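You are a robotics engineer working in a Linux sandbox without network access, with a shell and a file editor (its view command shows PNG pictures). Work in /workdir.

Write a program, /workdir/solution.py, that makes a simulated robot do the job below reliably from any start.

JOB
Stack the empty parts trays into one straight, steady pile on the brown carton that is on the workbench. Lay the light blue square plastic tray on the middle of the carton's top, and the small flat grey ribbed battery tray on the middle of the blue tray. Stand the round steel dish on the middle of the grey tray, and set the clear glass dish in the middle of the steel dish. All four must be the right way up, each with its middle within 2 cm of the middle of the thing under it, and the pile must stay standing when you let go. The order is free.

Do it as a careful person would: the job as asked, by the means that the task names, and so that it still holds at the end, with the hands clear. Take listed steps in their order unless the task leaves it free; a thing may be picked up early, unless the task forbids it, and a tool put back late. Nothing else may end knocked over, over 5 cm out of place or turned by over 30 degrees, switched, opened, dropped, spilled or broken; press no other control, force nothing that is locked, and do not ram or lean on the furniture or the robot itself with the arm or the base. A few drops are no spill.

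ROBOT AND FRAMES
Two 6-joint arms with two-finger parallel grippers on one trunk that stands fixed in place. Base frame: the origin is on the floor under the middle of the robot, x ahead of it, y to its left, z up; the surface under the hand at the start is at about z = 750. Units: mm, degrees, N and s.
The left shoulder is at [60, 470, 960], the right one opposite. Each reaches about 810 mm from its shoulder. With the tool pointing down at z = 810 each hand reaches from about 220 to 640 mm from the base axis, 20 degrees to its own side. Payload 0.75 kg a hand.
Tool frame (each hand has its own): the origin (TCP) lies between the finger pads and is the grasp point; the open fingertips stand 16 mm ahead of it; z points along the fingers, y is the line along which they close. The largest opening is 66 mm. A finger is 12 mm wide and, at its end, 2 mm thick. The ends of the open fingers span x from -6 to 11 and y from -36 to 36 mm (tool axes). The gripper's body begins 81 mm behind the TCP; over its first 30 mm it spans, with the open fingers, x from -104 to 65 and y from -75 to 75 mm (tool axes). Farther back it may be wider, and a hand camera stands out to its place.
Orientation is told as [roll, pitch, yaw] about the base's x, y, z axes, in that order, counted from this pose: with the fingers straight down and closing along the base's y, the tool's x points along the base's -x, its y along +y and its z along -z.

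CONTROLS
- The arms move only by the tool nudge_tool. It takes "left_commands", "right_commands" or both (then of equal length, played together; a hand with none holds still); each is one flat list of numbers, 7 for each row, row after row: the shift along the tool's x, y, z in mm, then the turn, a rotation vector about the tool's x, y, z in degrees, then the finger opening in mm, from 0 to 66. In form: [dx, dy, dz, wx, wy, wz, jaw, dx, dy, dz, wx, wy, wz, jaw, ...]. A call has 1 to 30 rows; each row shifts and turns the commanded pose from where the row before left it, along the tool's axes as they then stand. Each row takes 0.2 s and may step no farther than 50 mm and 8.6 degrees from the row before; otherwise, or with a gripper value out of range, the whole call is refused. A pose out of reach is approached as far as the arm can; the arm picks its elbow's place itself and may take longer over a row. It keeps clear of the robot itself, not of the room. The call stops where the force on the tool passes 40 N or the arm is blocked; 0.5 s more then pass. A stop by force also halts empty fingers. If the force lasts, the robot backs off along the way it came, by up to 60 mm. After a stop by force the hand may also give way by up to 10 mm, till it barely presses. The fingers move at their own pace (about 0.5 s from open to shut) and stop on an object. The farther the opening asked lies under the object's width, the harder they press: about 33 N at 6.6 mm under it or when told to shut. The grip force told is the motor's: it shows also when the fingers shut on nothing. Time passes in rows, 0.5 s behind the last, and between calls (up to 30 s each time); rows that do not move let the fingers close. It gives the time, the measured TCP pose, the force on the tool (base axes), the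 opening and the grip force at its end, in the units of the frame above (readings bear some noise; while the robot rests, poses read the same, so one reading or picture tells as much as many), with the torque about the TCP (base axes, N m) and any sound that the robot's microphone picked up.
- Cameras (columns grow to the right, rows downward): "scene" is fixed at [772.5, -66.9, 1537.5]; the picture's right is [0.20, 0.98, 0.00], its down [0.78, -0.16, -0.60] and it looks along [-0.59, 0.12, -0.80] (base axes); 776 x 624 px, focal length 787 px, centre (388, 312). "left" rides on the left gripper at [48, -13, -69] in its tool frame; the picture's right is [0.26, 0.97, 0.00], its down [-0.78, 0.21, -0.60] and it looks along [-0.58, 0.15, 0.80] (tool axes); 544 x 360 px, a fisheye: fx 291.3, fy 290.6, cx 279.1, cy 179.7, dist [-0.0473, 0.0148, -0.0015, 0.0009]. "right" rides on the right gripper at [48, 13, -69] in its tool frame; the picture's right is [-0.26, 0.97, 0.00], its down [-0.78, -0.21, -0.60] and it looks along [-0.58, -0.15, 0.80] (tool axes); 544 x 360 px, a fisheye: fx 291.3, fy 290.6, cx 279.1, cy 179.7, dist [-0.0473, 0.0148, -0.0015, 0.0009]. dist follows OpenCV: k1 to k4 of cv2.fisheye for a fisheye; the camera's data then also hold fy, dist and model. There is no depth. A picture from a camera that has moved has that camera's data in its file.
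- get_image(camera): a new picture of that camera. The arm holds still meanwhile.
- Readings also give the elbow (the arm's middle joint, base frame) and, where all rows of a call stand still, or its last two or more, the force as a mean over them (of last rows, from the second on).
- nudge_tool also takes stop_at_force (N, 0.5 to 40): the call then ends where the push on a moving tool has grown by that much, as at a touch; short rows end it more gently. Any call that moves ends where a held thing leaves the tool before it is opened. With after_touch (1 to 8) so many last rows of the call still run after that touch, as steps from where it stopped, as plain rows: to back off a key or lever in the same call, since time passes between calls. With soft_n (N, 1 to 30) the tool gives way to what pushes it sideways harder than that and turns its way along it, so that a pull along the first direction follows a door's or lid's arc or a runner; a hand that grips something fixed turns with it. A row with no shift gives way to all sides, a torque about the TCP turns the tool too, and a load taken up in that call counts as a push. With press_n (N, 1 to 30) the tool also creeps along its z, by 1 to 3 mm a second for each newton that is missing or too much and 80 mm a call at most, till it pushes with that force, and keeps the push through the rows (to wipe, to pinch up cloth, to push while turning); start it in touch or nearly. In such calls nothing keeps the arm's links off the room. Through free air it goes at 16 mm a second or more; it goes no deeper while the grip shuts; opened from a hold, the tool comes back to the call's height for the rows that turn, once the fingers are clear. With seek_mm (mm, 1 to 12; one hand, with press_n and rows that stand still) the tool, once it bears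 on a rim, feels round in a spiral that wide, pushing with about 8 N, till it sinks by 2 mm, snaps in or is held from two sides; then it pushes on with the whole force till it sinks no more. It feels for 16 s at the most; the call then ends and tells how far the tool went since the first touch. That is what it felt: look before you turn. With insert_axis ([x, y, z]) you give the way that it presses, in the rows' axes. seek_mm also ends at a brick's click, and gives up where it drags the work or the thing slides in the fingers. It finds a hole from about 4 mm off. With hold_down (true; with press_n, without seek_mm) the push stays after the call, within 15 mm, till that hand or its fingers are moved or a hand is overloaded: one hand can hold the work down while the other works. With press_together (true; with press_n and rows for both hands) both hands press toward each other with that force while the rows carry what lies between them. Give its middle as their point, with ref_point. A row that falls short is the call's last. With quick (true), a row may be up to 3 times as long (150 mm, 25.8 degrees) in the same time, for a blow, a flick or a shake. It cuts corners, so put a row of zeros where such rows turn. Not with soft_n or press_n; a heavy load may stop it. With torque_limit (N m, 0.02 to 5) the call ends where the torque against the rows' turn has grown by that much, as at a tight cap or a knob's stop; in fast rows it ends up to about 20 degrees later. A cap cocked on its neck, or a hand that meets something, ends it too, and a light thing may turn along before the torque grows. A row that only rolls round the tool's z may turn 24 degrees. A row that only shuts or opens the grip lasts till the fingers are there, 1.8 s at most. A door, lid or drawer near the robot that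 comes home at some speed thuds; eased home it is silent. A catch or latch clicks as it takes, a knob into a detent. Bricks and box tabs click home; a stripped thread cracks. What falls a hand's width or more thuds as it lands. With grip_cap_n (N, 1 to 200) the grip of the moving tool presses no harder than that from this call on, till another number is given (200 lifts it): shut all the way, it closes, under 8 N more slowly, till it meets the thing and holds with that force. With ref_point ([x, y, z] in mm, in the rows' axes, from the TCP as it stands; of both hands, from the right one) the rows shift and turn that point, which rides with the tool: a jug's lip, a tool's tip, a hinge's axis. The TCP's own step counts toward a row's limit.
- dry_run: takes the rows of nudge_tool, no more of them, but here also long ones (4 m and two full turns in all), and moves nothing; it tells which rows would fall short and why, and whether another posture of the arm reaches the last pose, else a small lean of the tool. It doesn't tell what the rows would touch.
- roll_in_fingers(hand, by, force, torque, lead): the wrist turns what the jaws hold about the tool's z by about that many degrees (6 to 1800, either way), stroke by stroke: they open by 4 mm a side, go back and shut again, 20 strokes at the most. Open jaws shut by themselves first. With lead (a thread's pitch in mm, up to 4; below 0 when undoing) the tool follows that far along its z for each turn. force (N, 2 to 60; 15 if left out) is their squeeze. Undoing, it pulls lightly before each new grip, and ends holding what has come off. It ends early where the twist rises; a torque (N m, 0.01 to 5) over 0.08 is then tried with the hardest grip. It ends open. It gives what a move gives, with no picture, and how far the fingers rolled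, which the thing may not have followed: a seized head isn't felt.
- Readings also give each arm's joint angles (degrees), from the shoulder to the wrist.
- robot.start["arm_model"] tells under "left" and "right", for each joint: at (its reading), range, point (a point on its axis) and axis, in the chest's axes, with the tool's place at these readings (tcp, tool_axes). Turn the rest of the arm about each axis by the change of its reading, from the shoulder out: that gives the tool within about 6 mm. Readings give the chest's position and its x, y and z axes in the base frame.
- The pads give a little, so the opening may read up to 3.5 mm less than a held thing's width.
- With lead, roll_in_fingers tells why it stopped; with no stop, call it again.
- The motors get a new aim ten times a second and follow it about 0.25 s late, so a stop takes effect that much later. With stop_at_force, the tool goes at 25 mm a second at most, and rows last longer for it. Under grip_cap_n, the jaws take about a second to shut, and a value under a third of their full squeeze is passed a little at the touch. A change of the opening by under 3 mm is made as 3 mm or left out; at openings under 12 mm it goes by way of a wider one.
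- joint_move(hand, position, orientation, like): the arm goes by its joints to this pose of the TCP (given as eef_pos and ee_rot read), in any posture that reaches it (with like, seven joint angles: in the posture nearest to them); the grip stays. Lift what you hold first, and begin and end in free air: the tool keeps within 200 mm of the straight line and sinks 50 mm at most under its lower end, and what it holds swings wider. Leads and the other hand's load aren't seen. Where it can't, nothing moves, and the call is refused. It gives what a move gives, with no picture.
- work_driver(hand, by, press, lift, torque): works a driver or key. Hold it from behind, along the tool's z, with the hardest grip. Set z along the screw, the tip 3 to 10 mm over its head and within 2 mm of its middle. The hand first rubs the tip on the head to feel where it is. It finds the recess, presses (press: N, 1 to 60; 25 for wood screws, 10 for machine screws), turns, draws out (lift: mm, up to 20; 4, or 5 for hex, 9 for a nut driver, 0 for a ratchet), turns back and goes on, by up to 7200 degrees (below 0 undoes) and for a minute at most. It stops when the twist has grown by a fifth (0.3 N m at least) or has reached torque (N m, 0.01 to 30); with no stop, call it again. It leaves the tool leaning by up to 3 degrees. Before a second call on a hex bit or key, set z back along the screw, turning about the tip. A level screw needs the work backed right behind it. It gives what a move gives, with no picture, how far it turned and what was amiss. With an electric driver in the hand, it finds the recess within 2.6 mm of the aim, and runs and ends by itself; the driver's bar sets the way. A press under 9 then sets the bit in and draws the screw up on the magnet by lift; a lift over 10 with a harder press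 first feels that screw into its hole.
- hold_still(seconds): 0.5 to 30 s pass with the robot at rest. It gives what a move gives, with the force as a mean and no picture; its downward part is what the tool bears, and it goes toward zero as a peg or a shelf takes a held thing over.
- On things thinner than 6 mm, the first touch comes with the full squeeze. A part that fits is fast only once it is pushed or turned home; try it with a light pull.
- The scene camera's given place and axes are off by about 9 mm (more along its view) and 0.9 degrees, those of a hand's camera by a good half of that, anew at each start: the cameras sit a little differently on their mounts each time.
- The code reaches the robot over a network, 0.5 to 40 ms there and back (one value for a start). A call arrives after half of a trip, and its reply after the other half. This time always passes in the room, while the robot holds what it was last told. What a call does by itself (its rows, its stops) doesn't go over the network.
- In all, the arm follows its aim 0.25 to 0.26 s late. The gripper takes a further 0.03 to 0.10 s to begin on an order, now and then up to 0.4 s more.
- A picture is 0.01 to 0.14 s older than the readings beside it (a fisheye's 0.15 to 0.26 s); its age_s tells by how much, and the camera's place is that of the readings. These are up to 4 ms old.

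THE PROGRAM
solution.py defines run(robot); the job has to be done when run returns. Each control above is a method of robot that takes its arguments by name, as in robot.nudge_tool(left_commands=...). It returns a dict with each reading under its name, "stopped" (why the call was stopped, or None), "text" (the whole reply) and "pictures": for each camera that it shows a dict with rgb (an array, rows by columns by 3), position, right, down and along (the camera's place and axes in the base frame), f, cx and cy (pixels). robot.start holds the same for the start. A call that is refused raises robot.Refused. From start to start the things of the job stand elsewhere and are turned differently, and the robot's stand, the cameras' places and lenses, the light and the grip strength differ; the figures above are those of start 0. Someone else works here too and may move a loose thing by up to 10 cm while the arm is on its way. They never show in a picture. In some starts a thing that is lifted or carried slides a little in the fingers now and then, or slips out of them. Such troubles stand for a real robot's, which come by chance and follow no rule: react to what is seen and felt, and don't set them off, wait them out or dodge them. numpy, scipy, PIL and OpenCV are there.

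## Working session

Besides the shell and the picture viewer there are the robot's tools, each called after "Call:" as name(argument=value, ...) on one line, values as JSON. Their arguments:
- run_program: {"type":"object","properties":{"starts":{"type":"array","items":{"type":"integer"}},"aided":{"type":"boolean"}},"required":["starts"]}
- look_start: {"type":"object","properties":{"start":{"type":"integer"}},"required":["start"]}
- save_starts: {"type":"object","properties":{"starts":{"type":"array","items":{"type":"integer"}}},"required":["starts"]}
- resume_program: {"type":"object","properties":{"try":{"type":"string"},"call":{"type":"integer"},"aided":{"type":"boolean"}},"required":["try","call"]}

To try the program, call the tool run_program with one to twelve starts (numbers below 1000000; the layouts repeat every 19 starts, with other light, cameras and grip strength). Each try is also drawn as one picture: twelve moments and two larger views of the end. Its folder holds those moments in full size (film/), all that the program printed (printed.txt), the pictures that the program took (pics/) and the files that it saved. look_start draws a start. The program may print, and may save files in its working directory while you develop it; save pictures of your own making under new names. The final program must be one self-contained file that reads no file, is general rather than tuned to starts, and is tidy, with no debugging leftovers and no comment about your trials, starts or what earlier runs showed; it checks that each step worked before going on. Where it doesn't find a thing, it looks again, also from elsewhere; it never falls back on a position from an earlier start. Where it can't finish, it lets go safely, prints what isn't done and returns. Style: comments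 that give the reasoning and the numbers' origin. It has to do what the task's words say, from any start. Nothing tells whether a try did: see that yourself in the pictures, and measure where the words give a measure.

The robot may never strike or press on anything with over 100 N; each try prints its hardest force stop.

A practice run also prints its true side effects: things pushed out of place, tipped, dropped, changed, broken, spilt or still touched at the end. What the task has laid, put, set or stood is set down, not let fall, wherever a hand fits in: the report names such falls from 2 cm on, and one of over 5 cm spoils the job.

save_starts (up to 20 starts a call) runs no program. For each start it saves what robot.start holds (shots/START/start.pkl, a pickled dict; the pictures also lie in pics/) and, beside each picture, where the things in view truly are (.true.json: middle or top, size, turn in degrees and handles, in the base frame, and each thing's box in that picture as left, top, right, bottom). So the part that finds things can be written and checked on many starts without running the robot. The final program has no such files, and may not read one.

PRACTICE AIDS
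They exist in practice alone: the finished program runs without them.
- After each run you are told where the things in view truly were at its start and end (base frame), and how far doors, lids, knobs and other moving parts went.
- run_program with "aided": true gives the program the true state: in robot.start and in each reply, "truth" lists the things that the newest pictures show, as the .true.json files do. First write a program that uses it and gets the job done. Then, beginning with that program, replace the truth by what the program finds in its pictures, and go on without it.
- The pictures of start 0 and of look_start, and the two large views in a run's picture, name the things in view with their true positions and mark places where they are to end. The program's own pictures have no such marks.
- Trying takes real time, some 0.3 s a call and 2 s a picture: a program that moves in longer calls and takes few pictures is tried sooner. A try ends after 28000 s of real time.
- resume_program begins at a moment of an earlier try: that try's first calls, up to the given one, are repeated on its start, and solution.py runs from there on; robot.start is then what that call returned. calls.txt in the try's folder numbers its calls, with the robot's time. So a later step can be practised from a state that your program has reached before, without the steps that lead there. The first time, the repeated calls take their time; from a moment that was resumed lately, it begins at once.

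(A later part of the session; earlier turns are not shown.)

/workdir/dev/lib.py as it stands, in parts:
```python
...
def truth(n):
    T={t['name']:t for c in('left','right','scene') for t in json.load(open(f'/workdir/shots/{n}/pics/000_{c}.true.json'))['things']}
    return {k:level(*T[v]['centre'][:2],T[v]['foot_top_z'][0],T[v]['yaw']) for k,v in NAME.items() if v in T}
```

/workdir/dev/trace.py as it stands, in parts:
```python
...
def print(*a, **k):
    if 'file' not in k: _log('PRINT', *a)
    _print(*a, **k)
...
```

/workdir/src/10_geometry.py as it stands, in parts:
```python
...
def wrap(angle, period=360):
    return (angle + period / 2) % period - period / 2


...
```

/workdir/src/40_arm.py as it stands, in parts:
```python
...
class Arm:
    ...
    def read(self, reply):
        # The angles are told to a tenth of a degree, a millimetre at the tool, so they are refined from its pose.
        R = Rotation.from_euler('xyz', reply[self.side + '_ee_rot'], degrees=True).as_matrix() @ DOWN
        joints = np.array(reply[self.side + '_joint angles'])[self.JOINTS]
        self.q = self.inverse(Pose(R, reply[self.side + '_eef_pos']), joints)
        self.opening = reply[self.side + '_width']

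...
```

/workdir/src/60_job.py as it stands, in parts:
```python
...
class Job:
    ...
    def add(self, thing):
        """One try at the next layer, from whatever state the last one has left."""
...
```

```bash
cd /workdir && cat src/30_vision.py; cat dev/lib.py dev/ed.py dev/show.py dev/lg.sh dev/build.sh; ls runs/039_start322 runs/039_start323; cat runs/039_start323/printed.txt runs/039_start322/printed.txt
```

```text
# ---------------------------------------------------------------------------------------------------------------------
# Vision

WORKSPACE = np.array([[150, -560], [690, 560]])     # least and greatest x, y at which a hand can take something
COMPASS = np.array([[1, 0], [-1, 0], [0, 1], [0, -1]])

# Where a thing may be: the height of its underside, the range of x and y, the ground, and whether it may lie askew.
Place = namedtuple('Place', 'z region ground askew', defaults=(WORKSPACE, WOOD, False))


def camera_of(picture):
    axes = np.column_stack([picture['right'], picture['down'], picture['along']])
    return Pose(Rotation.from_matrix(axes).as_matrix(), picture['position'])


def tints(colours):
    """Lightness, blueness and greenness as logarithms, so that exposure and colour cast only add to them."""
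    r, g, b = np.moveaxis(np.log(colours), -1, 0)
    return np.stack([(r + g + b) / 3, b - r, g - (r + b) / 2], -1)


class View:
    """A picture with its camera's pose, the tints of the wood in that camera, and a mask of what is hidden."""

    def __init__(self, picture, camera, wood=(0, 0, 0)):
        # The offset and the blur keep the grain of dark pixels out of the logarithms.
        self.rgb = cv2.GaussianBlur(picture['rgb'].astype(np.float32) + 16, (0, 0), 0.7)
        self.camera = camera
        self.f = np.array([picture['f'], picture.get('fy', picture['f'])])
        self.c = np.array([picture['cx'], picture['cy']])
        self.dist = picture['dist'] if picture.get('model') == 'fisheye' else None
        self.hidden = np.zeros(self.rgb.shape[:2], np.uint8)
        self.wood = wood

    def project(self, points):
        q = (points - self.camera.p) @ self.camera.R
        if self.dist is None:
            return self.c + self.f * q[..., :2] / np.maximum(q[..., 2:], 1)
        r = np.hypot(q[..., :1], q[..., 1:2]) + 1e-9
        a = np.arctan2(r, q[..., 2:])
        return self.c + self.f * q[..., :2] / r * a * np.polyval([*self.dist[::-1], 1], a * a)

    def colours(self, px):
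        px = px.astype(np.float32)
        return cv2.remap(self.rgb, px[..., 0], px[..., 1], cv2.INTER_LINEAR, borderMode=cv2.BORDER_REPLICATE)

    def free(self, px):
        """Which of the pixels lie in the picture and are not hidden."""
        h, w = self.hidden.shape
        ij = np.round(px).astype(int)
        inner = np.clip(ij, 3, [w - 4, h - 4])
        return (ij == inner).all(-1) & (self.hidden[inner[..., 1], inner[..., 0]] == 0)

    def tints_at(self, points):
        px = self.project(points)
        return tints(self.colours(px[None])[0])[self.free(px)]

    def without(self, *bodies):
        """A copy in which whatever lies behind these convex point sets, or within 3 pixels of them, is hidden."""
        view = copy.copy(self)
        view.hidden = self.hidden.copy()
        for points in bodies:
            hull = cv2.convexHull(np.clip(self.project(points), -3000, 3000).astype(np.int32))
            cv2.fillConvexPoly(view.hidden, hull, 1)
            cv2.polylines(view.hidden, [hull], True, 1, 7)
        return view

    def bench_tint(self):
        """Most of the bench is bare, so the median of all but its dark parts is the wood."""
        seen = self.tints_at(np.array([(x, y, BENCH) for x in range(250, 650, 8) for y in range(-450, 450, 8)]))
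        return np.median(seen[seen[:, 0] >= np.median(seen[:, 0]) - 0.3], axis=0)


def edge_peaks(view, px, normal, look, reach):
    """Looks up to reach pixels along each normal for edges of the right look; returns their offsets and strengths."""
    # Half-pixel steps. Each place is judged against what lies 3.5 pixels (7 steps) to either side of it.
    k = np.arange(-reach - 4, reach + 4.1, 0.5)
    at = px[:, None] + k[None, :, None] * normal[:, None]
    profile = view.colours(at)
    slope = ((profile[:, 2:] - profile[:, :-2]) / cv2.blur(profile, (21, 1))[:, 1:-1])[:, 6:-6]
    bluer = slope[..., 2] - slope[..., 0]
    light, blue, _ = np.moveaxis(tints(profile), -1, 0)
    brown_outside = np.clip((0.5 + view.wood[1] - blue[:, :-14]) / 0.2, 0, 1)
    left, right = light[:, :-14], light[:, 14:]
    ridge, lopsided = light[:, 7:-7] - (left + right) / 2, np.abs(left - right) / 4
    # The factors make a plain edge of each look about equally strong.
    response = np.choose(look.astype(int)[:, None], [
        np.sqrt((slope ** 2).mean(2) + bluer ** 2), 1.5 * bluer * brown_outside, -3 * bluer, -slope.mean(2),
        0.5 * (-ridge - lopsided), ridge - lopsided])
    a, b, c = response[:, :-2], response[:, 1:-1], response[:, 2:]
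    peak = (b > a) & (b >= c) & (b > 0) & view.free(at[:, 8:-8])
    where = k[8:-8] + 0.25 * (a - c) / np.minimum(a - 2 * b + c, -1e-6) * peak
    # A change of 6 % a pixel, a little more than the wood's grain has, counts half. The strength levels off at 1,
    # so that a stark edge nearby does not outvote the faint one that is meant.
    return where, peak * b ** 2 / (b ** 2 + 0.06 ** 2)


# A weight is the inverse of a pose's 6 x 6 covariance. A fit's score is how well the edges in view lie on edges in
# the picture (0 to 1; about 0.8 on the thing itself, seldom over 0.5 on anything else), seen is the share of them
# in view, and surprise is the squared distance from the belief in standard deviations.
Belief = namedtuple('Belief', 'pose weight')
Fit = namedtuple('Fit', 'pose weight score seen surprise')


def believe(pose, sigma, frame=None):
    """A belief with these standard deviations along and about the frame's axes (upright at the pose if left out)."""
    frame = frame or level(*pose.p)
    levers = np.radians(np.cross(frame.R.T, pose.p - frame.p)).T
    G = np.block([[frame.R, levers], [np.zeros((3, 3)), frame.R]]) * sigma
    return Belief(pose, np.linalg.inv(G @ G.T))


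def loosened(weight, sigma):
    return np.linalg.inv(np.linalg.inv(weight) + np.diag(sigma) ** 2)


def spread(weight):
    """The standard deviation of the position in its least certain horizontal direction."""
    return np.sqrt(np.linalg.eigvalsh(np.linalg.inv(weight)[:2, :2]).max())


def fit(view, edges, blur, belief, pose, reaches):
    """Moves pose till the edges lie on those in the picture, searching less far (in pixels) in each round."""
    for reach in reaches:
        model = edges(pose.inv()(view.camera.p))
        free = view.free(view.project(pose(model[:, :3])))
        if free.sum() < 12:
            return Fit(pose, belief.weight, 0, 0, 0)
        points, along, look = pose(model[free, :3]), model[free, 3:6] @ pose.R.T, model[free, 6]
        px = view.project(points)
        normal = (view.project(points + 0.1 * along) - px)[:, ::-1] * [1, -1]
        normal /= np.linalg.norm(normal, axis=1, keepdims=True) + 1e-9
        where, strength = edge_peaks(view, px, normal, look, reach)
        by_shift = np.column_stack([((view.project(points + 0.1 * e) - px) * normal).sum(1) * 10 for e in np.eye(3)])
        J = np.hstack([by_shift, np.radians(np.cross(points - pose.p, by_shift))])
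        slack = blur * np.linalg.norm(by_shift, axis=1)
        pull = belief.weight @ belief.pose.minus(pose)
        step = np.zeros(6)
        # Each point is drawn to all the peaks near it, in a narrowing window. Neighbouring points err alike, so a
        # whole outline counts as only 25 measurements; a point without a fair peak counts for little.
        for part in np.linspace(0.6, 0.35, 8):
            window = np.hypot(part * reach, slack / 2)
            w = strength ** 2 * np.exp(-0.5 * ((where - (J @ step)[:, None]) / window[:, None]) ** 2)
            total = w.sum(1)
            trust = total / (total + 0.15) * 25 / len(model) / ((part * reach) ** 2 / 2 + slack ** 2)
            weight = J.T @ (J * trust[:, None]) + belief.weight
            step = np.linalg.solve(weight, J.T @ (trust * (w * where).sum(1) / (total + 1e-9)) + pull)
        pose = pose.moved(step)
    miss = (where - (J @ step)[:, None]) / np.hypot(0.9, slack / 2)[:, None]
    change = pose.minus(belief.pose)
    return Fit(pose, weight, (strength * np.exp(-0.5 * miss ** 2)).max(1).mean(), free.mean(),
               change @ belief.weight @ change)


def quality(found):
    """The score, lowered where little is in view, since a short piece of an outline fits in many places."""
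    return found.score * found.seen ** 0.35


def track(view, thing, belief, ground, starts):
    """The best fit close to a believed pose, with a bias to unsurprising ones; further fits begin at starts."""
    def edges(eye):
        return thing.edges(eye, ground)

    fits = [fit(view, edges, thing.blur, belief, belief.pose, (5, 4, 3))]
    fits += [fit(view, edges, thing.blur, belief, start, (14, 8, 5, 3, 3)) for start in (belief.pose, *starts)]
    return max(fits, key=lambda found: quality(found) - 0.008 * min(found.surprise, 15))


def around(pose, distance):
    return [pose.moved((*(distance * way), 0)) for way in COMPASS]


def near(pose, distance):
    return pose.p[:2] + np.outer([-1, 1], [distance, distance])


def likely_poses(view, thing, z, region=WORKSPACE, count=6):
    """Where in the region the thing's top edges match best, if it stands level at height z."""
    # The picture is redrawn as seen from above in the plane of those edges, at 1.5 mm a pixel. The match goes by the
    # direction of the edges there (as a doubled angle, which drops their sign), in steps of 3 mm and 5 degrees.
    xs, ys = (np.arange(low - thing.radius, high + thing.radius, 1.5) for low, high in np.transpose(region))
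    px = view.project(np.stack(np.broadcast_arrays(xs[:, None], ys[None], z + thing.height), -1))
    gx, gy = np.gradient(tints(view.colours(px))[..., :2] * view.free(px)[..., None], axis=(0, 1))
    inner = cv2.erode(view.free(px).astype(np.uint8), None)
    xx, yy, xy = ((a * b).sum(2) * inner for a, b in ((gx, gx), (gy, gy), (gx, gy)))
    field = np.dstack([xx - yy, 2 * xy]) / (xx + yy + 0.04 ** 2)[..., None]
    field = cv2.GaussianBlur(field, (0, 0), 1)[::2, ::2].astype(np.float32)
    yaws = np.arange(0, 1 if thing.round else 180, 5)
    half = int(thing.radius / 3) + 2
    match = []
    for yaw in yaws:
        R = turn([0, 0, yaw])
        cells, along = np.round(thing.top[:, :3] @ R[:2].T / 3).astype(int) + half, thing.top[:, 3:6] @ R[:2].T
        template = np.zeros((2 * half + 1, 2 * half + 1, 2), np.float32)
        np.add.at(template, tuple(cells.T), np.c_[along[:, 1] ** 2 - along[:, 0] ** 2, -2 * along.prod(1)])
        match.append(sum(cv2.filter2D(field[..., c], -1, template[..., c], borderType=cv2.BORDER_CONSTANT)
                         for c in (0, 1)))
    match = np.array(match)[:, half:-half, half:-half]
    for _ in range(count):
        a, i, j = np.unravel_index(match.argmax(), match.shape)
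        yield level(xs[2 * (i + half)], ys[2 * (j + half)], z, yaws[a])
        match[np.abs(wrap(yaws - yaws[a], 180)) < 30, max(0, i - 4):i + 5, max(0, j - 4):j + 5] = -np.inf


def has_its_colour(view, thing, pose):
    """Tells the thing from circuit boards, tools and cords of a like outline."""
    grid = np.mgrid[-1:1:19j, -1:1:19j].reshape(2, -1).T * thing.half * (0.6 if thing.round else 0.9)
    inside = view.tints_at(pose(np.c_[grid, np.full(len(grid), thing.height)]))
    if len(inside) < 15:
        return False
    if thing is CARTON:     # a tray that has fallen on it may cover two thirds of its top
        inside = inside[np.argsort(inside[:, 1])[:len(inside) // 3]]
    light, blue, green = np.median(inside, axis=0)
    if thing.round:
        # A magnifying glass is as round as the dishes, but shows the wood within a broad black rim. That rim is
        # darker than the wood around by 0.75 or more; the steel's wall by 0.6 at most, and then the steel is bluer.
        rim, outside = (view.tints_at(pose(np.vstack([circle(r, thing.height)[:, :3] for r in radii])))
                        for radii in ((38, 40, 42, 44), (54, 57, 60)))
        if len(rim) and len(outside):
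            rim, outside = np.median(rim, axis=0), np.median(outside, axis=0)
            if rim[0] < outside[0] - 0.6 and blue < outside[1] + 0.35:
                return False
    if light > 5.52 and thing in (BLUE, STEEL):     # over 234 of 255: the colour is washed out
        return True
    return thing.blueness[0] < blue - view.wood[1] < thing.blueness[1] and abs(green - view.wood[2]) < 0.14


def search(view, thing, place, guesses, load=()):
    """The plausible fits of the thing near these poses; load is what stands on it, as points in its own frame."""
    # Height and tilt are never fixed, because the camera's own pose is off. The glass's faint rim says little on
    # tilt, so where it must stand level it is held to that.
    tilt, steepest = (10, 40) if place.askew else (0.7 if thing is GLASS else 3, 12)

    def attempt(pose, reach):
        for reaches in ((reach, 8, 5), (3, 2)):
            belief = believe(level(*pose.p[:2], place.z, pose.yaw), (12, 12, 8, tilt, tilt, 6))
            rest = view.without(*(pose(body) for body in load))
            found = fit(rest, lambda eye: thing.edges(eye, place.ground), thing.blur, belief, pose, reaches)
            pose = found.pose
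        return found

    def plausible(found):
        rest = view.without(*(found.pose(body) for body in load))
        return (found.seen > 0.4 and found.pose.tilt < steepest
                and (place.ground == PILE or has_its_colour(rest, thing, found.pose)))

    if place.askew:
        guesses = guesses + [pose.moved((0, 0, 0, *(20 * way), 0)) for pose in guesses[:3] for way in COMPASS]
    fits = list(filter(plausible, (attempt(pose, reach) for pose in guesses for reach in (8, 20))))
    if fits:
        # The best one may have caught on a neighbouring edge, so fit again from beside, before and behind it.
        best = max(fits, key=quality).pose
        best = best if place.askew else level(*best.p, best.yaw)
        ray = 0.06 * (best.p - view.camera.p)
        again = best, *around(best, 7), best.moved(ray), best.moved(-ray)
        fits += filter(plausible, (attempt(pose, 10) for pose in again))
    return [found for found in fits if found.score > 0.35]


def is_bare(view, centre, radius):
    """Whether nothing but wood shows in that circle on the bench, shadows aside."""
    points = np.vstack([circle(r, 0, n=int(r * 2))[:, :3] for r in np.arange(3, radius, 3)]) + centre
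    seen = view.tints_at(points)
    if len(seen) < 0.8 * len(points):
        return False
    odd = (np.abs(seen[:, 1:] - view.wood[1:]) > [0.22, 0.1]).any(1) | (seen[:, 0] < np.median(seen[:, 0]) - 0.45)
    return odd.mean() < 0.01


import glob,pickle,json,time,sys
exec(''.join(open(f).read() for f in sorted(glob.glob('/workdir/src/*.py'))))
np.set_printoptions(precision=2,suppress=True,linewidth=200)
NAME={BLUE:'board holder',GREY:'battery tray',STEEL:'steel parts dish',GLASS:'glass dish',CARTON:'sensor board carton',REEL:'wire reel'}
class Rb:
    def __init__(s,n): s.start=pickle.load(open(f'/workdir/shots/{n}/start.pkl','rb'))
def truth(n):
    T={t['name']:t for c in('left','right','scene') for t in json.load(open(f'/workdir/shots/{n}/pics/000_{c}.true.json'))['things']}
    return {k:level(*T[v]['centre'][:2],T[v]['foot_top_z'][0],T[v]['yaw']) for k,v in NAME.items() if v in T}
def sub(f,a,b,n=1):
    s=open(f).read(); assert a in s,(f,a); open(f,'w').write(s.replace(a,b,n))
def between(f,a,b,new):
    s=open(f).read(); i=s.index(a); j=s.index(b,i); open(f,'w').write(s[:i]+new+s[j:])
T='src/20_things.py';V='src/30_vision.py';A='src/40_arm.py';P='src/50_plan.py';J='src/60_job.py';TR='dev/trace.py'
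"""show.py cols scale run:call,call ... ; first call at or after each number"""
exec(open('/workdir/dev/views.py').read())
cols,scale=int(sys.argv[1]),float(sys.argv[2]); ims=[]
for arg in sys.argv[3:]:
    run,calls=arg.split(':'); V=load_views(run)
    for n in map(int,calls.split(',')):
        n=min(d['n'] for d in V if d['n']>=n); D=[d for d in V if d['n']==n]; best={}
        for d in D:
            if d['kind']=='track': best.setdefault(d['thing'],d['fit'])
            elif d['truth']:
                z=d['truth']['foot_top_z'][0]; F=list(search(d["view"],d["thing"],Place(z),list(likely_poses(d['view'],d['thing'],z))))
                if F: best.setdefault(d['thing'],max(F,key=quality).pose)
        im=draw(D[0],list(best.items()),scale); ims.append(cv2.resize(im,None,fx=360*scale/im.shape[0],fy=360*scale/im.shape[0],interpolation=cv2.INTER_AREA) if D[0]['side']=='scene' else im)
sheet(ims,cols)
#!/bin/sh
# lg.sh run from to
awk -v a=$2 -v b=$3 '$2 ~ /^#/ {n=substr($2,2)+0; if(n>=a&&n<=b){$1="";print}}' /workdir/runs/$1/log.txt | sed 's/  */ /g; s/\[ /[/g; s/ tray//; s/ dish//; s/yaw 0 //' | cut -c1-135
#!/bin/sh
cd /workdir; if [ "$1" = final ]; then cat src/*.py > solution.py; else cat src/*.py dev/trace.py > solution.py; fi; python3 -m py_compile solution.py && wc -l solution.py
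runs/039_start322:
calls.txt
film
film.png
pics
printed.txt
solution.py

runs/039_start323:
calls.txt
film
film.png
pics
printed.txt
solution.py
Trouble: the grey tray is no longer under the hand.
Trouble: the grey tray is not where it was last seen.
Trouble: the grey tray is nowhere to be seen.
Trouble: the grey tray is not where it was last seen.
Trouble: the grey tray is nowhere to be seen.
Trouble: the grey tray is not where it was last seen.
Trouble: the grey tray is not where it was last seen.
Trouble: the grey tray is nowhere to be seen.
Trouble: the grey tray is not where it was last seen.
Trouble: the grey tray is nowhere to be seen.
Not done: the grey tray is not on the middle of the blue tray.
Not done: the steel dish is not on the middle of the grey tray.
Not done: the glass dish is not on the middle of the steel dish.
Trouble: the grey tray is no longer under the hand.
Trouble: neither arm can take the grey tray to the pile.
Trouble: neither arm can take the grey tray to the pile.
Trouble: neither arm can take the grey tray to the pile.
Trouble: neither arm can take the grey tray to the pile.
Trouble: neither arm can take the grey tray to the pile.
Trouble: neither arm can take the grey tray to the pile.
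Trouble: neither arm can take the grey tray to the pile.
Trouble: neither arm can take the grey tray to the pile.
Trouble: neither arm can take the grey tray to the pile.
Not done: the grey tray is not on the middle of the blue tray.
Not done: the steel dish is not on the middle of the grey tray.
Not done: the glass dish is not on the middle of the steel dish.
```

View /workdir/runs/039_start323/film.png

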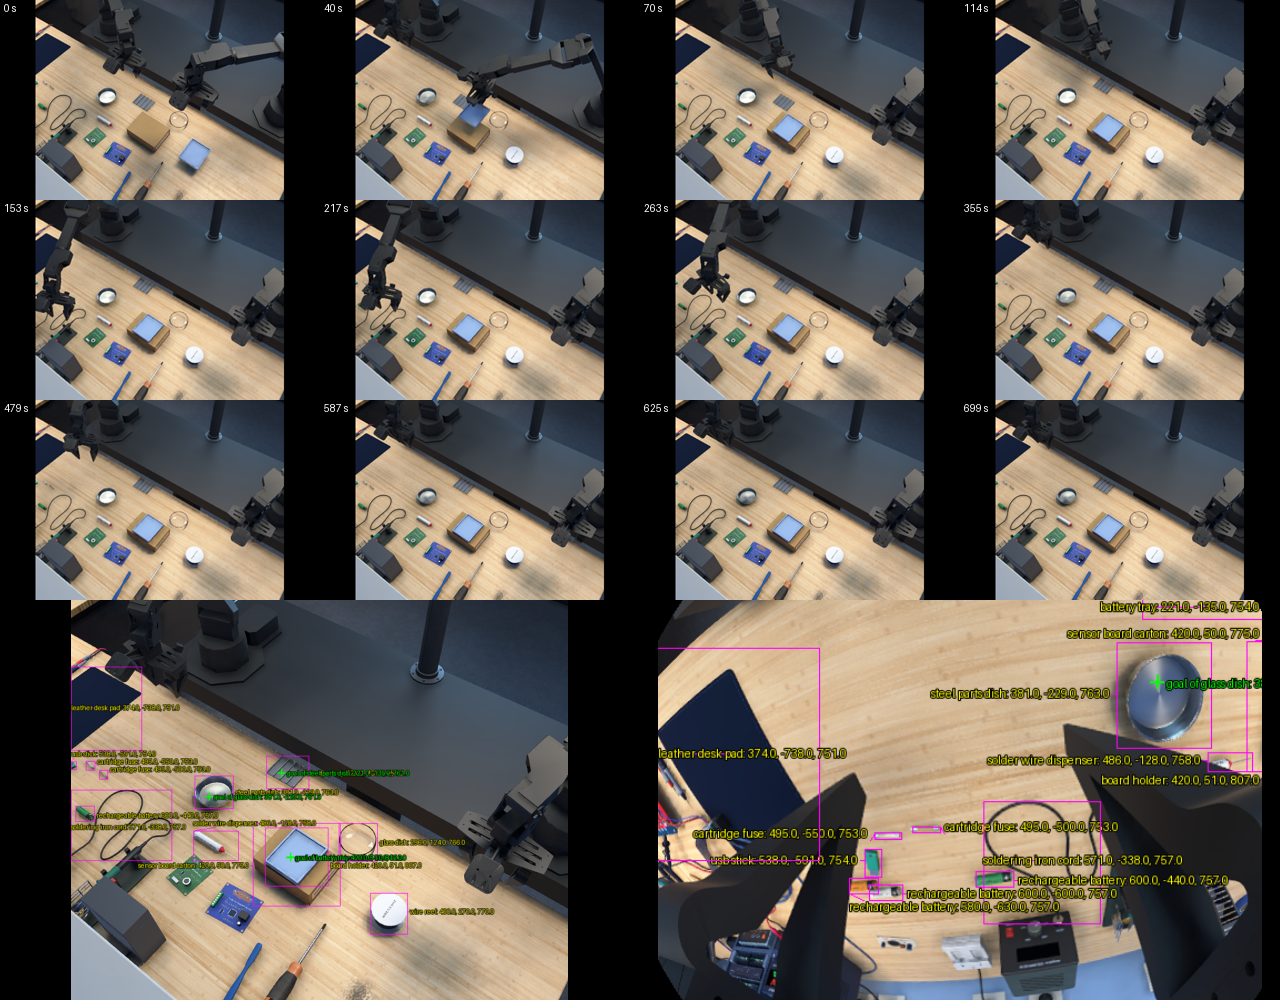

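View /workdir/runs/039_start322/film.png

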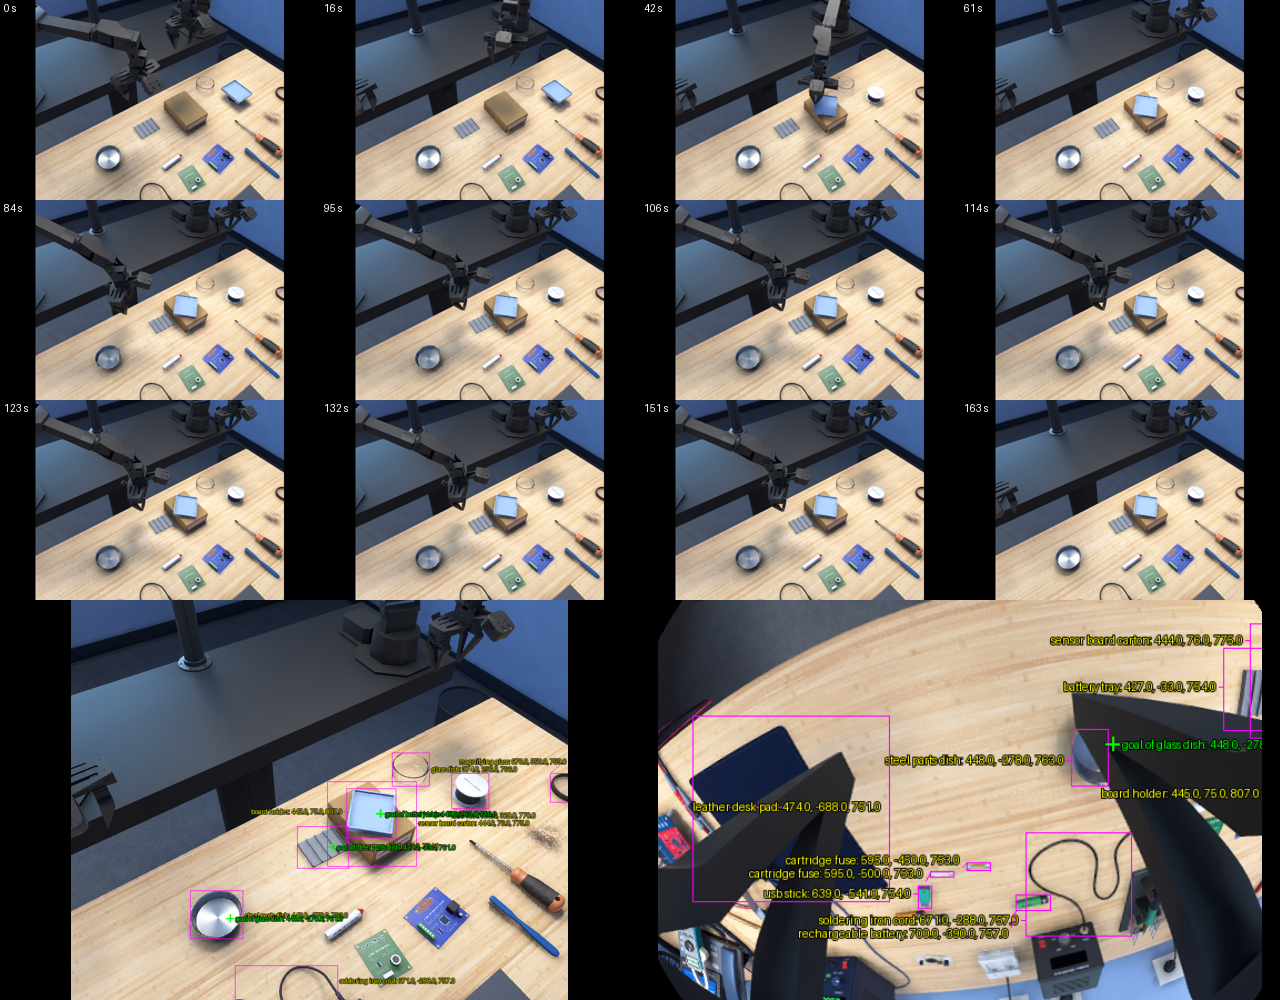

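```bash
cd /workdir && ls runs/039_start323/pics | grep png | tr '\n' ' '; echo; ls runs/039_start322/pics | grep png | tr '\n' ' '; cat dev/trace.py; cat dev/views.py
```

```text
000_left.png 000_right.png 000_scene.png 004_scene.png 007_left.png 009_left.png 013_left.png 017_left.png 022_left.png 026_left.png 028_left.png 031_left.png 034_left.png 042_left.png 046_right.png 049_right.png 053_left.png 055_left.png 059_left.png 064_left.png 066_left.png 069_left.png 073_right.png 076_right.png 078_right.png 081_scene.png 083_right.png 086_right.png 088_right.png 091_right.png 094_left.png 097_left.png 099_left.png 103_right.png 105_right.png 109_left.png 111_left.png 113_left.png 117_right.png 119_right.png 121_right.png 123_right.png 126_right.png 128_right.png 131_left.png 134_left.png 137_right.png 139_right.png 141_scene.png 143_right.png 145_right.png 148_right.png 150_right.png 153_left.png 156_left.png 159_right.png 162_right.png 164_right.png 166_scene.png 168_right.png 170_right.png 172_right.png 175_right.png 178_left.png 180_left.png 182_left.png 186_right.png 188_right.png 190_right.png 192_right.png 196_left.png 198_left.png 200_left.png 203_right.png 205_right.png 208_right.png 210_right.png 212_right.png 214_right.png 217_left.png 219_left.png 223_right.png 225_right.png 227_scene.png 229_right.png 231_right.png 233_right.png 235_right.png 239_left.png 241_left.png 243_left.png 246_right.png 249_right.png 251_right.png 253_scene.png 255_right.png 257_right.png 259_right.png 261_right.png 265_left.png 267_left.png 269_left.png 272_right.png 274_right.png 276_right.png 280_right.png 283_left.png 287_right.png 290_right.png 294_left.png 296_left.png 299_right.png 301_right.png 303_right.png 305_right.png 307_right.png 310_right.png 313_left.png 315_left.png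 318_right.png 320_right.png 322_right.png 324_right.png 326_right.png 329_scene.png 331_right.png 333_right.png 335_right.png 337_right.png 340_left.png 342_left.png 344_left.png 348_right.png 350_right.png 352_right.png 354_right.png 357_left.png 359_left.png 361_left.png 364_right.png 367_right.png 369_right.png 371_right.png 373_right.png 375_right.png 378_left.png 380_left.png 383_right.png 385_right.png 387_scene.png 389_right.png 391_right.png 393_right.png 395_right.png 398_left.png 400_left.png 403_right.png 406_right.png 408_right.png 410_scene.png 412_right.png 414_right.png 416_right.png 418_right.png 421_left.png 423_left.png 425_left.png 428_right.png 430_right.png 434_left.png 436_left.png 438_left.png 441_right.png 443_right.png 445_right.png 447_right.png 449_right.png 451_right.png 454_left.png 456_left.png 460_right.png 462_right.png 
000_left.png 000_right.png 000_scene.png 004_scene.png 007_left.png 009_left.png 013_left.png 015_left.png 020_left.png 024_left.png 026_left.png 033_left.png 036_left.png 043_left.png 047_right.png 050_right.png 054_right.png 057_right.png 060_right.png 062_right.png 063_scene.png 064_scene.png 066_right.png 069_right.png 070_scene.png 071_scene.png 073_right.png 076_right.png 077_scene.png 078_scene.png 080_right.png 082_right.png 084_scene.png 085_scene.png 087_right.png 090_right.png 091_scene.png 092_scene.png 094_right.png 097_right.png 098_scene.png 099_scene.png 101_right.png 103_right.png 104_scene.png 105_scene.png 107_right.png 109_right.png 110_scene.png 111_scene.png 113_right.png 115_right.png 116_scene.png 

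# ---- development trace ----
import pickle, time, traceback
RELEASE = False
np.set_printoptions(precision=1, suppress=True, linewidth=200)
_LOG = open('log.txt', 'w'); _S = {'truth': None, 't': 0, 'n': 0, 'k': -1, 'job': None, 'views': []}
_NAME = {BLUE: 'board holder', GREY: 'battery tray', STEEL: 'steel parts dish', GLASS: 'glass dish', CARTON: 'sensor board carton'}
def _log(*a): print('%5.0f #%d' % (_S['t'], _S['n']), *a, file=_LOG, flush=True)
def _true(thing):
    for t in _S['truth'] or []:
        if t['name'] == _NAME.get(thing): return t
def _vs(thing, pose):
    t = _true(thing)
    if not t: return 'at %s y%.0f t%.1f' % (pose.p, pose.yaw, pose.tilt)
    return 'err %s yaw %.0f tilt %.1f/%d' % (pose([0, 0, thing.height / 2]) - t['centre'], 0 if thing.round else wrap(pose.yaw - t['yaw'], 180), pose.tilt, t['tilt'])
class _Spy:
    def __init__(s, r): s.r = r; s.start = r.start; s.Refused = r.Refused
    def __getattr__(s, k):
        f = getattr(s.r, k)
        def g(**kw):
            o = f(**kw); _S['n'] += 1; _S['k'] += k == 'get_image'
            _S['truth'] = o.get('truth', _S['truth']); _S['t'] = o.get('t', _S['t'])
            if k == 'nudge_tool':
                _S['reply'] = o
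                if o['stopped']: _log('STOPPED', o['stopped'])
                side = 'left' if 'left_commands' in kw else 'right'
                if np.linalg.norm(o[side + '_ft_force']) > 33: _log('   force', o[side + '_ft_force'])
            return o
        return g
def _wrap(cls, name, before=None, after=None):
    f = getattr(cls, name)
    def g(self, *a, **k):
        if before: before(self, *a, **k)
        o = f(self, *a, **k)
        if after: after(self, o, *a, **k)
        return o
    setattr(cls, name, g)
_track = track
def track(view, thing, belief, piled, starts):
    o = _track(view, thing, belief, piled, starts); expected = belief.pose
    job = _S['job']; role = 'hold' if job.held and job.held.thing is thing else 'track'
    _log('  ', role + ('*' if len(starts) > 9 else '+' if role == 'hold' and starts else ''), thing, '%.2f %.2f s%.0f' % (o.score, o.seen, o.surprise), o.pose.minus(expected), _vs(thing, o.pose), 'sp%.1f' % np.sqrt(np.linalg.eigvalsh(np.linalg.inv(o.weight)[:2, :2]).max()))
    _S['views'].append((_S['n'], thing.name, (view.camera.R, view.camera.p), (expected.R, expected.p), (o.pose.R, o.pose.p), np.packbits(view.hidden), (piled, view.wood, role), belief.weight, _true(thing), _S['k']))
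    return o
def _sight(self, o, view, thing):
    _log('   sight', thing, ' | '.join('%.2f %.2f z%d %s' % (f.score, f.seen, z, _vs(thing, f.pose)) for f, z in o[:1] + [x for x in o if x[0].pose.beside(o[0][0].pose) > 8][:1]))
    _S['views'].append((_S['n'], thing.name, (view.camera.R, view.camera.p), None, None, np.packbits(view.hidden), view.wood, None, _true(thing), _S['k']))
_wrap(Job, 'sightings', after=_sight)
def _plan(self, p, thing, *a):
    if p.arm is None: return _log('PLAN', thing, 'NONE')
    a, b = p.arm.posture(self.where[thing] @ p.grasp), p.arm.posture(p.goal @ p.grasp)
    _log('PLAN', thing, p.arm.side, '%.1f' % p.cost, 'lean %.0f' % np.degrees(np.arctan2(abs(p.grasp.R[2, 0]), abs(p.grasp.R[2, 2]))), np.round(a), np.round(b), 'goal', p.goal.p, '%.0f' % p.goal.yaw)
_wrap(Job, 'plan', after=_plan)
_wrap(Job, 'vantage', after=lambda self, o, goal, poor: _log('vantage', (o @ self.held.pose).p - goal.p))
for _n in ('pick', 'line_up', 'lower', 'let_go', 'inspect_pile', 'find', 'set_aside'):
    _wrap(Job, _n, before=(lambda n: lambda self, *a: _log(n))(_n))
def _state(self, o, *a):
    out = []
    for th in self.pile:
        t = _true(th)
        if t: out.append('%s %s t%d' % (th.name[:5], np.array(t['centre']) - [0, 0, th.height / 2], t['tilt']))
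    _log('PILE', *out)
_wrap(Job, 'inspect_pile', after=_state)
_wrap(Arm, 'set_jaw', after=lambda self, o, jaw: _log('   jaw', jaw, self.opening, _S['reply'][self.side + '_finger_force'], 'bias', self.bias))
def _moved(self, o, pose, jaw=None, speed=120, within=None, touching=False):
    e = self.tool.minus(pose)
    if touching or (within and np.linalg.norm(e[:3]) > 2) or np.linalg.norm(e[:3]) > 9: _log('   move', 'touch' if touching else '', e)
_wrap(Arm, 'move', after=_moved)
def _sent(self, o, *a, **k):
    if _S.get('release'):
        self.robot.get_image(camera=self.side); t = _true(_S['release'][0])
        _log('   release', self.tool.minus(_S['release'][1]), 'w', self.opening, t and (t['centre'], t['tilt']), _S['reply'][self.side + '_ft_force'])
if RELEASE:
    _wrap(Arm, 'send', after=_sent)
    _wrap(Job, 'let_go', before=lambda self, z: _S.update(release=(self.held.thing, self.held.arm.tool)) or _sent(self.held.arm, 0), after=lambda *a: _S.update(release=None))
_print = print
def print(*a, **k):
    if 'file' not in k: _log('PRINT', *a)
    _print(*a, **k)
def run(robot):
    t0 = time.process_time()
    try: _S['job'] = Job(_Spy(robot)); _S['job'].run()
    except Exception: _log(traceback.format_exc()); raise
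    finally: _log('cpu %.0f' % (time.process_time() - t0)); pickle.dump((_S['views'], {k: {a: b for a, b in v.items() if a != 'rgb'} for k, v in robot.start['pictures'].items()}), open('views.pkl', 'wb'))
_JL = open('joints.txt', 'w'); _send = Arm.send
def _sendlog(self, pose, jaw=None, speed=120, rest=1):
    q0 = self.q.copy(); a0 = self.inverse(self.command, self.q); p0 = self.tool.p
    try: _send(self, pose, jaw, speed, rest)
    finally:
        a = self.inverse(pose, self.q)
        _print(_S['n'], self.side, speed, *np.round(np.r_[q0, a0, a, self.q, self.lag.ravel(), self.tool.p - p0], 2), file=_JL, flush=True)
Arm.send = _sendlog
exec(open('/workdir/dev/lib.py').read())
def load_views(run):
    """list of dicts with view, thing, ... ; the k-th distinct call number is the k-th picture taken"""
    recs,intr=pickle.load(open(f'/workdir/runs/{run}/views.pkl','rb'))
    files=[f for f in sorted(glob.glob(f'/workdir/runs/{run}/pics/*.png'),key=lambda f:int(f.split('/')[-1].split('_')[0])) if '/000_' not in f]
    cams=[np.array(json.load(open(f[:-3]+'json'))['position']) for f in files]
    out=[];k=-1;last=None
    for r in recs:
        n,name,cam=r[:3]
        if len(r)>9: k=r[9]
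        elif n!=last:
            k+=1
            while np.linalg.norm(cams[k]-cam[1])>45: k+=1
        last=n
        f=files[k]; side=f.split('_')[-1][:-4]
        pic=dict(intr[side]); pic['rgb']=cv2.imread(f)[...,::-1]
        v=View(pic,Pose(*cam)); v.hidden=np.unpackbits(r[5])[:v.hidden.size].reshape(v.hidden.shape).copy()
        d=dict(n=n,thing=next(t for t in ORDER if t.name==name),view=v,file=f,side=side,truth=r[8])
        if r[3] is None: d['kind']='sight'; v.wood=r[6]
        else: d.update(kind='track',expected=Pose(*r[3]),fit=Pose(*r[4]),piled=r[6][0],role=r[6][2],belief=Belief(Pose(*r[3]),r[7])); v.wood=r[6][1]
        out.append(d)
    return out
def draw(d,poses,scale=2):
    v=d['view']; im=cv2.resize(cv2.imread(d['file']),None,fx=scale,fy=scale,interpolation=cv2.INTER_CUBIC)
    for (thing,pose),col in zip(poses,[(0,255,0),(0,0,255),(255,0,255),(255,255,0),(0,255,255),(255,255,255)]*3):
        e=thing.edges(pose.inv()(v.camera.p),UNKNOWN); px=v.project(pose(e[:,:3]))
        for p,fr in zip(px,v.free(px)):
            if fr: cv2.circle(im,tuple(int(x) for x in (p+0.5)*scale-0.5),1,col,-1)
    cv2.putText(im,'#%d '%d['n']+d['file'].split('/')[-1],(3,14),0,0.5,(0,255,0),1)
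    return im
def sheet(ims,cols,out='/tmp/m.png'):
    h=max(i.shape[0] for i in ims); w=max(i.shape[1] for i in ims)
    ims=[cv2.copyMakeBorder(i,0,h-i.shape[0],0,w-i.shape[1],0) for i in ims]
    while len(ims)%cols: ims.append(np.zeros_like(ims[0]))
    cv2.imwrite(out,np.vstack([np.hstack(ims[i:i+cols]) for i in range(0,len(ims),cols)]))
```

```bash
cd /workdir && cat > /tmp/s.py <<'E'
import cv2,numpy as np,sys
d=sys.argv[1]; ims=[]
for n in sys.argv[3:]:
    import glob
    f=glob.glob(f'runs/{d}/pics/{n}_*.png')[0]
    im=cv2.imread(f); im=cv2.resize(im,(int(im.shape[1]*360/im.shape[0]),360)); im=cv2.copyMakeBorder(im,0,0,0,544-im.shape[1],0); cv2.putText(im,n,(3,14),0,.5,(0,255,0)); ims.append(im)
c=int(sys.argv[2])
while len(ims)%c: ims.append(ims[0]*0)
cv2.imwrite('/tmp/m.png',np.vstack([np.hstack(ims[i:i+c]) for i in range(0,len(ims),c)]))
E
python3 /tmp/s.py 039_start323 3 069 073 076 078 081 083 086 088 091; cat runs/039_start323/pics/081_scene.json
```

```text
{"position": [856.6, 445.0, 1808.4], "right": [-0.5905, 0.8071, 0.0], "down": [0.6496, 0.4753, -0.5934], "along": [-0.4789, -0.3504, -0.8049], "f": 857.2, "cx": 388.0, "cy": 312.0, "age_s": 0.045}
```

View /tmp/m.png

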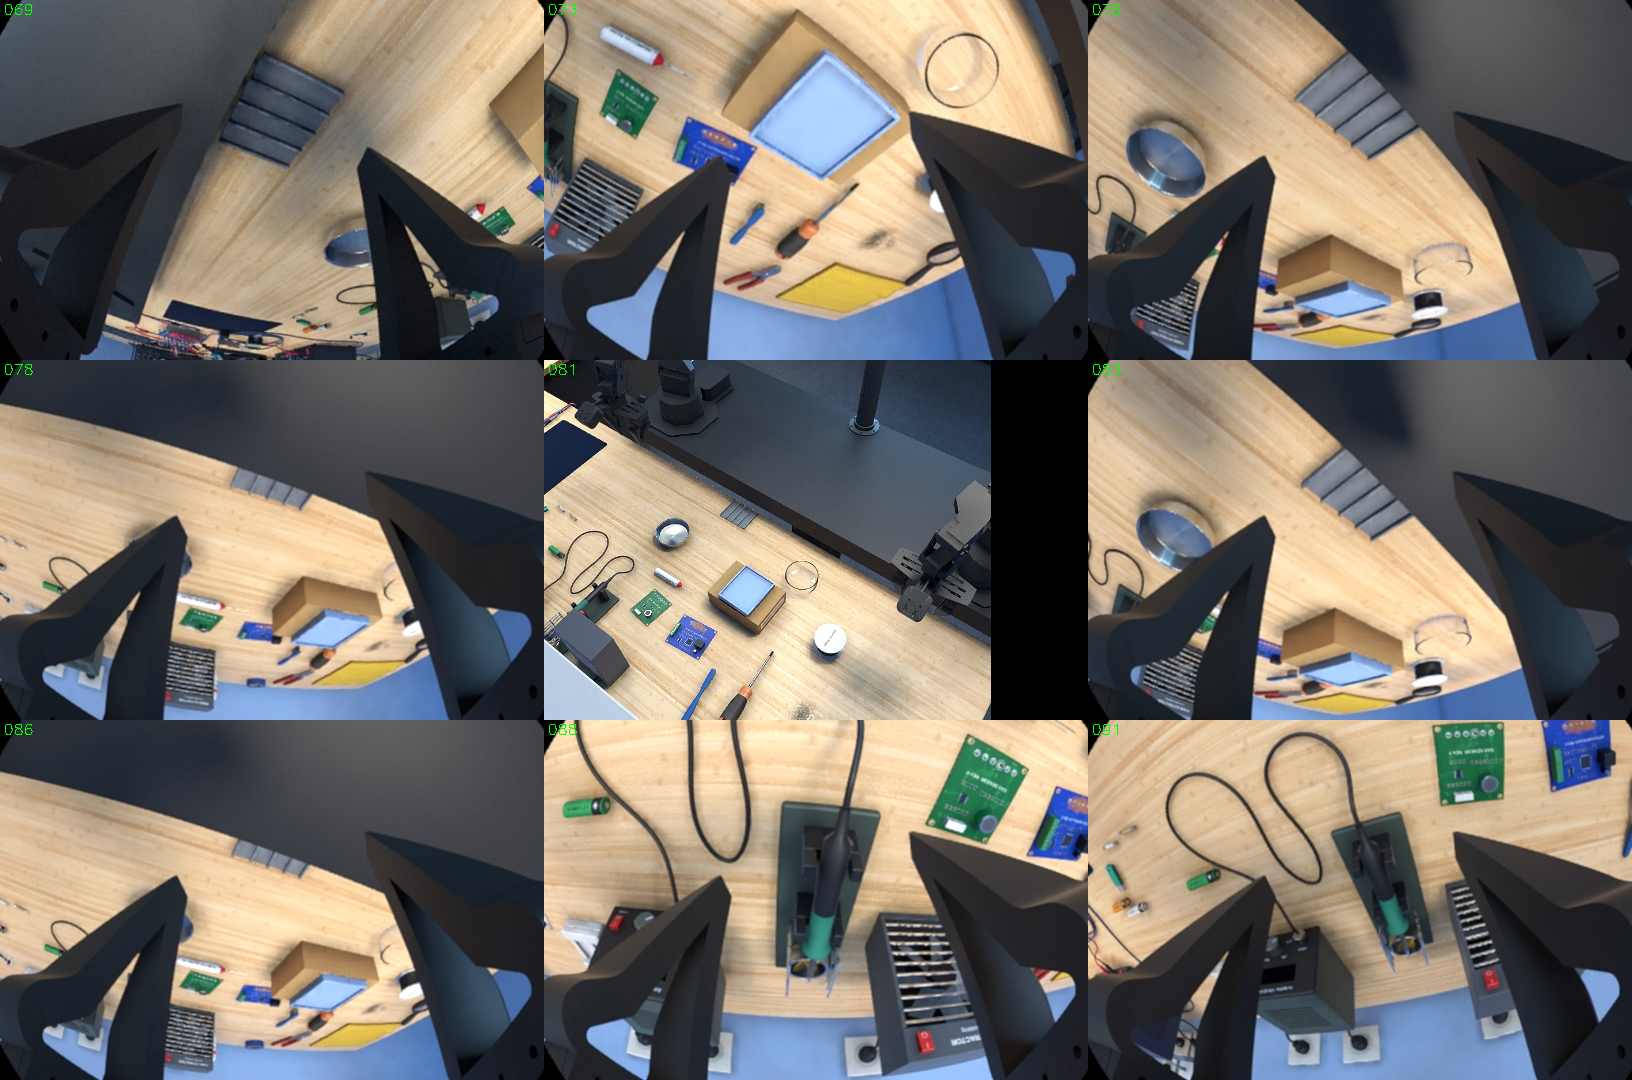

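```bash
cd /workdir && cat > /tmp/mv.py <<'E'
exec(open('/workdir/dev/lib.py').read())
import os,collections
seen=set()
for f in sorted(glob.glob('runs/*/views.pkl')):
    try: recs,_=pickle.load(open(f,'rb'))
    except Exception as e: continue
    st=int(f.split('start')[1].split('/')[0].split('_')[0]) if 'start' in f else -1
    last={}
    for r in recs:
        t=r[8]
        if not t: continue
        c=np.array(t['centre']); n=r[1]
        if n in last and abs(c[2]-last[n][0][2])<45 and c[2]<805 and last[n][0][2]<805 and np.hypot(*(c-last[n][0])[:2])>20 and (st,n) not in seen and t['tilt']<3:
            seen.add((st,n)); print(f.split('/')[1],n,last[n][0],'->',c,'d %.0f'%np.hypot(*(c-last[n][0])[:2]),'turn',wrap(t['yaw']-last[n][1]))
        last[n]=(c,t['yaw'])
E
python3 /tmp/mv.py | head -80
cat > /tmp/l.py <<'E'
exec(open('/workdir/dev/lib.py').read())
for n in range(200,219):
    T=truth(n); print(n,n%19,' '.join('%s(%d,%d,y%d)'%(k.name[:5],*v.p[:2],v.yaw) for k,v in T.items()))
E
python3 /tmp/l.py
```

```text
010_start0 grey tray [298. -72. 754.] -> [292.   1. 754.] d 73 turn 0.0
011_start0 glass dish [296. 124. 766.] -> [301. 200. 766.] d 76 turn 3.0
012_start3 steel dish [ 408. -293.  780.] -> [485. -72. 763.] d 234 turn 87.0
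013_start5 grey tray [ 526. -162.  754.] -> [ 443. -193.  754.] d 89 turn -4.0
013_start9 steel dish [ 454. -284.  763.] -> [ 429. -331.  763.] d 53 turn 1.0
015_start13 grey tray [ 455. -153.  754.] -> [ 474. -218.  754.] d 68 turn 1.0
017_start13 steel dish [ 342. -262.  763.] -> [ 361. -324.  763.] d 65 turn -7.0
017_start3 grey tray [ 529. -212.  774.] -> [ 453. -120.  772.] d 119 turn 91.0
017_start3 glass dish [405. 246. 785.] -> [388. 103. 783.] d 144 turn -35.0
017_start9 grey tray [367. -45. 771.] -> [ 367. -164.  772.] d 119 turn 121.0
017_start9 glass dish [373. 306. 787.] -> [346.   4. 778.] d 303 turn -59.0
030_start212 grey tray [ 527. -216.  754.] -> [ 479. -161.  754.] d 73 turn -2.0
030_start269 grey tray [ 532. -215.  773.] -> [ 414. -100.  773.] d 165 turn 0.0
030_start269 steel dish [ 407. -294.  763.] -> [ 433. -384.  763.] d 94 turn -4.0
030_start281 grey tray [437. -40. 754.] -> [384. -58. 754.] d 56 turn -5.0
030_start282 grey tray [ 446. -147.  754.] -> [ 369. -110.  754.] d 85 turn 3.0
030_start285 steel dish [ 381. -229.  763.] -> [ 393. -137.  763.] d 93 turn 3.0
032_start220 steel dish [ 305. -267.  763.] -> [ 289. -349.  763.] d 84 turn 2.0
034_start205 glass dish [307. 183. 766.] -> [346. 247. 766.] d 75 turn 0.0
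035_start213 grey tray [269.  -7. 754.] -> [325. -35. 754.] d 63 turn 4.0
036_start205 grey tray [343. 233. 795.] -> [371.  70. 754.] d 165 turn 4.0
036_start216 grey tray [ 477. -158.  754.] -> [ 411. -158.  754.] d 66 turn 1.0
036_start233 blue tray [352.  43. 781.] -> [357. -51. 757.] d 94 turn -1.0
036_start233 grey tray [327. 171. 797.] -> [355. -36. 773.] d 209 turn -107.0
036_start240 grey tray [ 282. -162.  773.] -> [ 315. -302.  779.] d 144 turn -21.0
038_start229 grey tray [287. -80. 754.] -> [ 267. -168.  754.] d 90 turn -10.0
200 10 blue (450,270,y-180) grey (367,-72,y-180) steel(361,-351,y-173) glass(289,277,y-24) carto(457,86,y-9) wire (450,270,y180)
201 11 blue (400,270,y180) grey (409,-235,y180) steel(305,-267,y-76) glass(283,185,y-99) carto(297,49,y-85) wire (400,270,y180)
202 12 blue (400,270,y180) grey (283,-163,y180) steel(333,-339,y-108) glass(286,246,y-4) carto(332,79,y-89) wire (400,270,y180)
203 13 blue (500,220,y180) grey (455,-153,y180) steel(342,-262,y89) glass(321,139,y36) carto(467,5,y-165) wire (500,220,y180)
204 14 blue (450,270,y180) grey (361,-81,y180) steel(459,-323,y33) glass(301,45,y87) carto(436,83,y176) wire (450,270,y180)
205 15 blue (450,270,y180) grey (437,-40,y180) steel(458,-314,y-177) glass(307,183,y-128) carto(459,101,y4) wire (450,270,y180)
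206 16 blue (450,270,y180) grey (446,-147,y180) steel(417,-275,y124) glass(293,109,y-81) carto(446,24,y105) wire (450,270,y180)
207 17 blue (450,270,y180) grey (399,-99,y180) steel(328,-250,y170) glass(371,163,y-160) carto(486,39,y89) wire (450,270,y180)
208 18 blue (500,320,y180) grey (412,-94,y180) steel(448,-278,y-87) glass(374,256,y-59) carto(444,76,y89) wire (500,320,y180)
209 0 blue (400,270,y180) grey (298,-72,y180) steel(381,-229,y95) glass(296,124,y165) carto(420,50,y180) wire (400,270,y180)
210 1 blue (400,320,y180) grey (287,-80,y180) steel(431,-207,y91) glass(260,85,y139) carto(435,67,y92) wire (400,320,y180)
211 2 blue (500,220,y180) grey (501,-142,y180) steel(332,-191,y-171) glass(394,-8,y38) carto(520,0,y180) wire (500,220,y180)
212 3 blue (550,270,y180) grey (527,-216,y180) steel(407,-294,y-4) glass(403,245,y-119) carto(523,53,y139)
213 4 blue (400,370,y180) grey (269,-7,y180) steel(251,-191,y-163) glass(306,264,y-13) carto(370,130,y-102) wire (400,370,y180)
214 5 blue (500,220,y180) grey (526,-162,y180) steel(439,-372,y-169) glass(330,103,y-79) carto(510,65,y5) wire (500,220,y180)
215 6 blue (500,320,y180) grey (514,-69,y180) steel(424,-283,y-79) glass(378,317,y-109) carto(416,77,y-131) wire (500,320,y180)
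216 7 blue (450,320,y180) grey (477,-158,y180) steel(301,-91,y-86) glass(323,282,y-69) carto(424,33,y2) wire (450,320,y180)
217 8 blue (450,370,y-180) grey (471,-127,y-180) steel(285,-42,y119) glass(297,282,y79) carto(456,128,y-74) wire (450,370,y180)
218 9 blue (500,320,y180) grey (366,-44,y180) steel(454,-284,y76) glass(371,310,y154) carto(420,152,y95) wire (500,320,y180)
```

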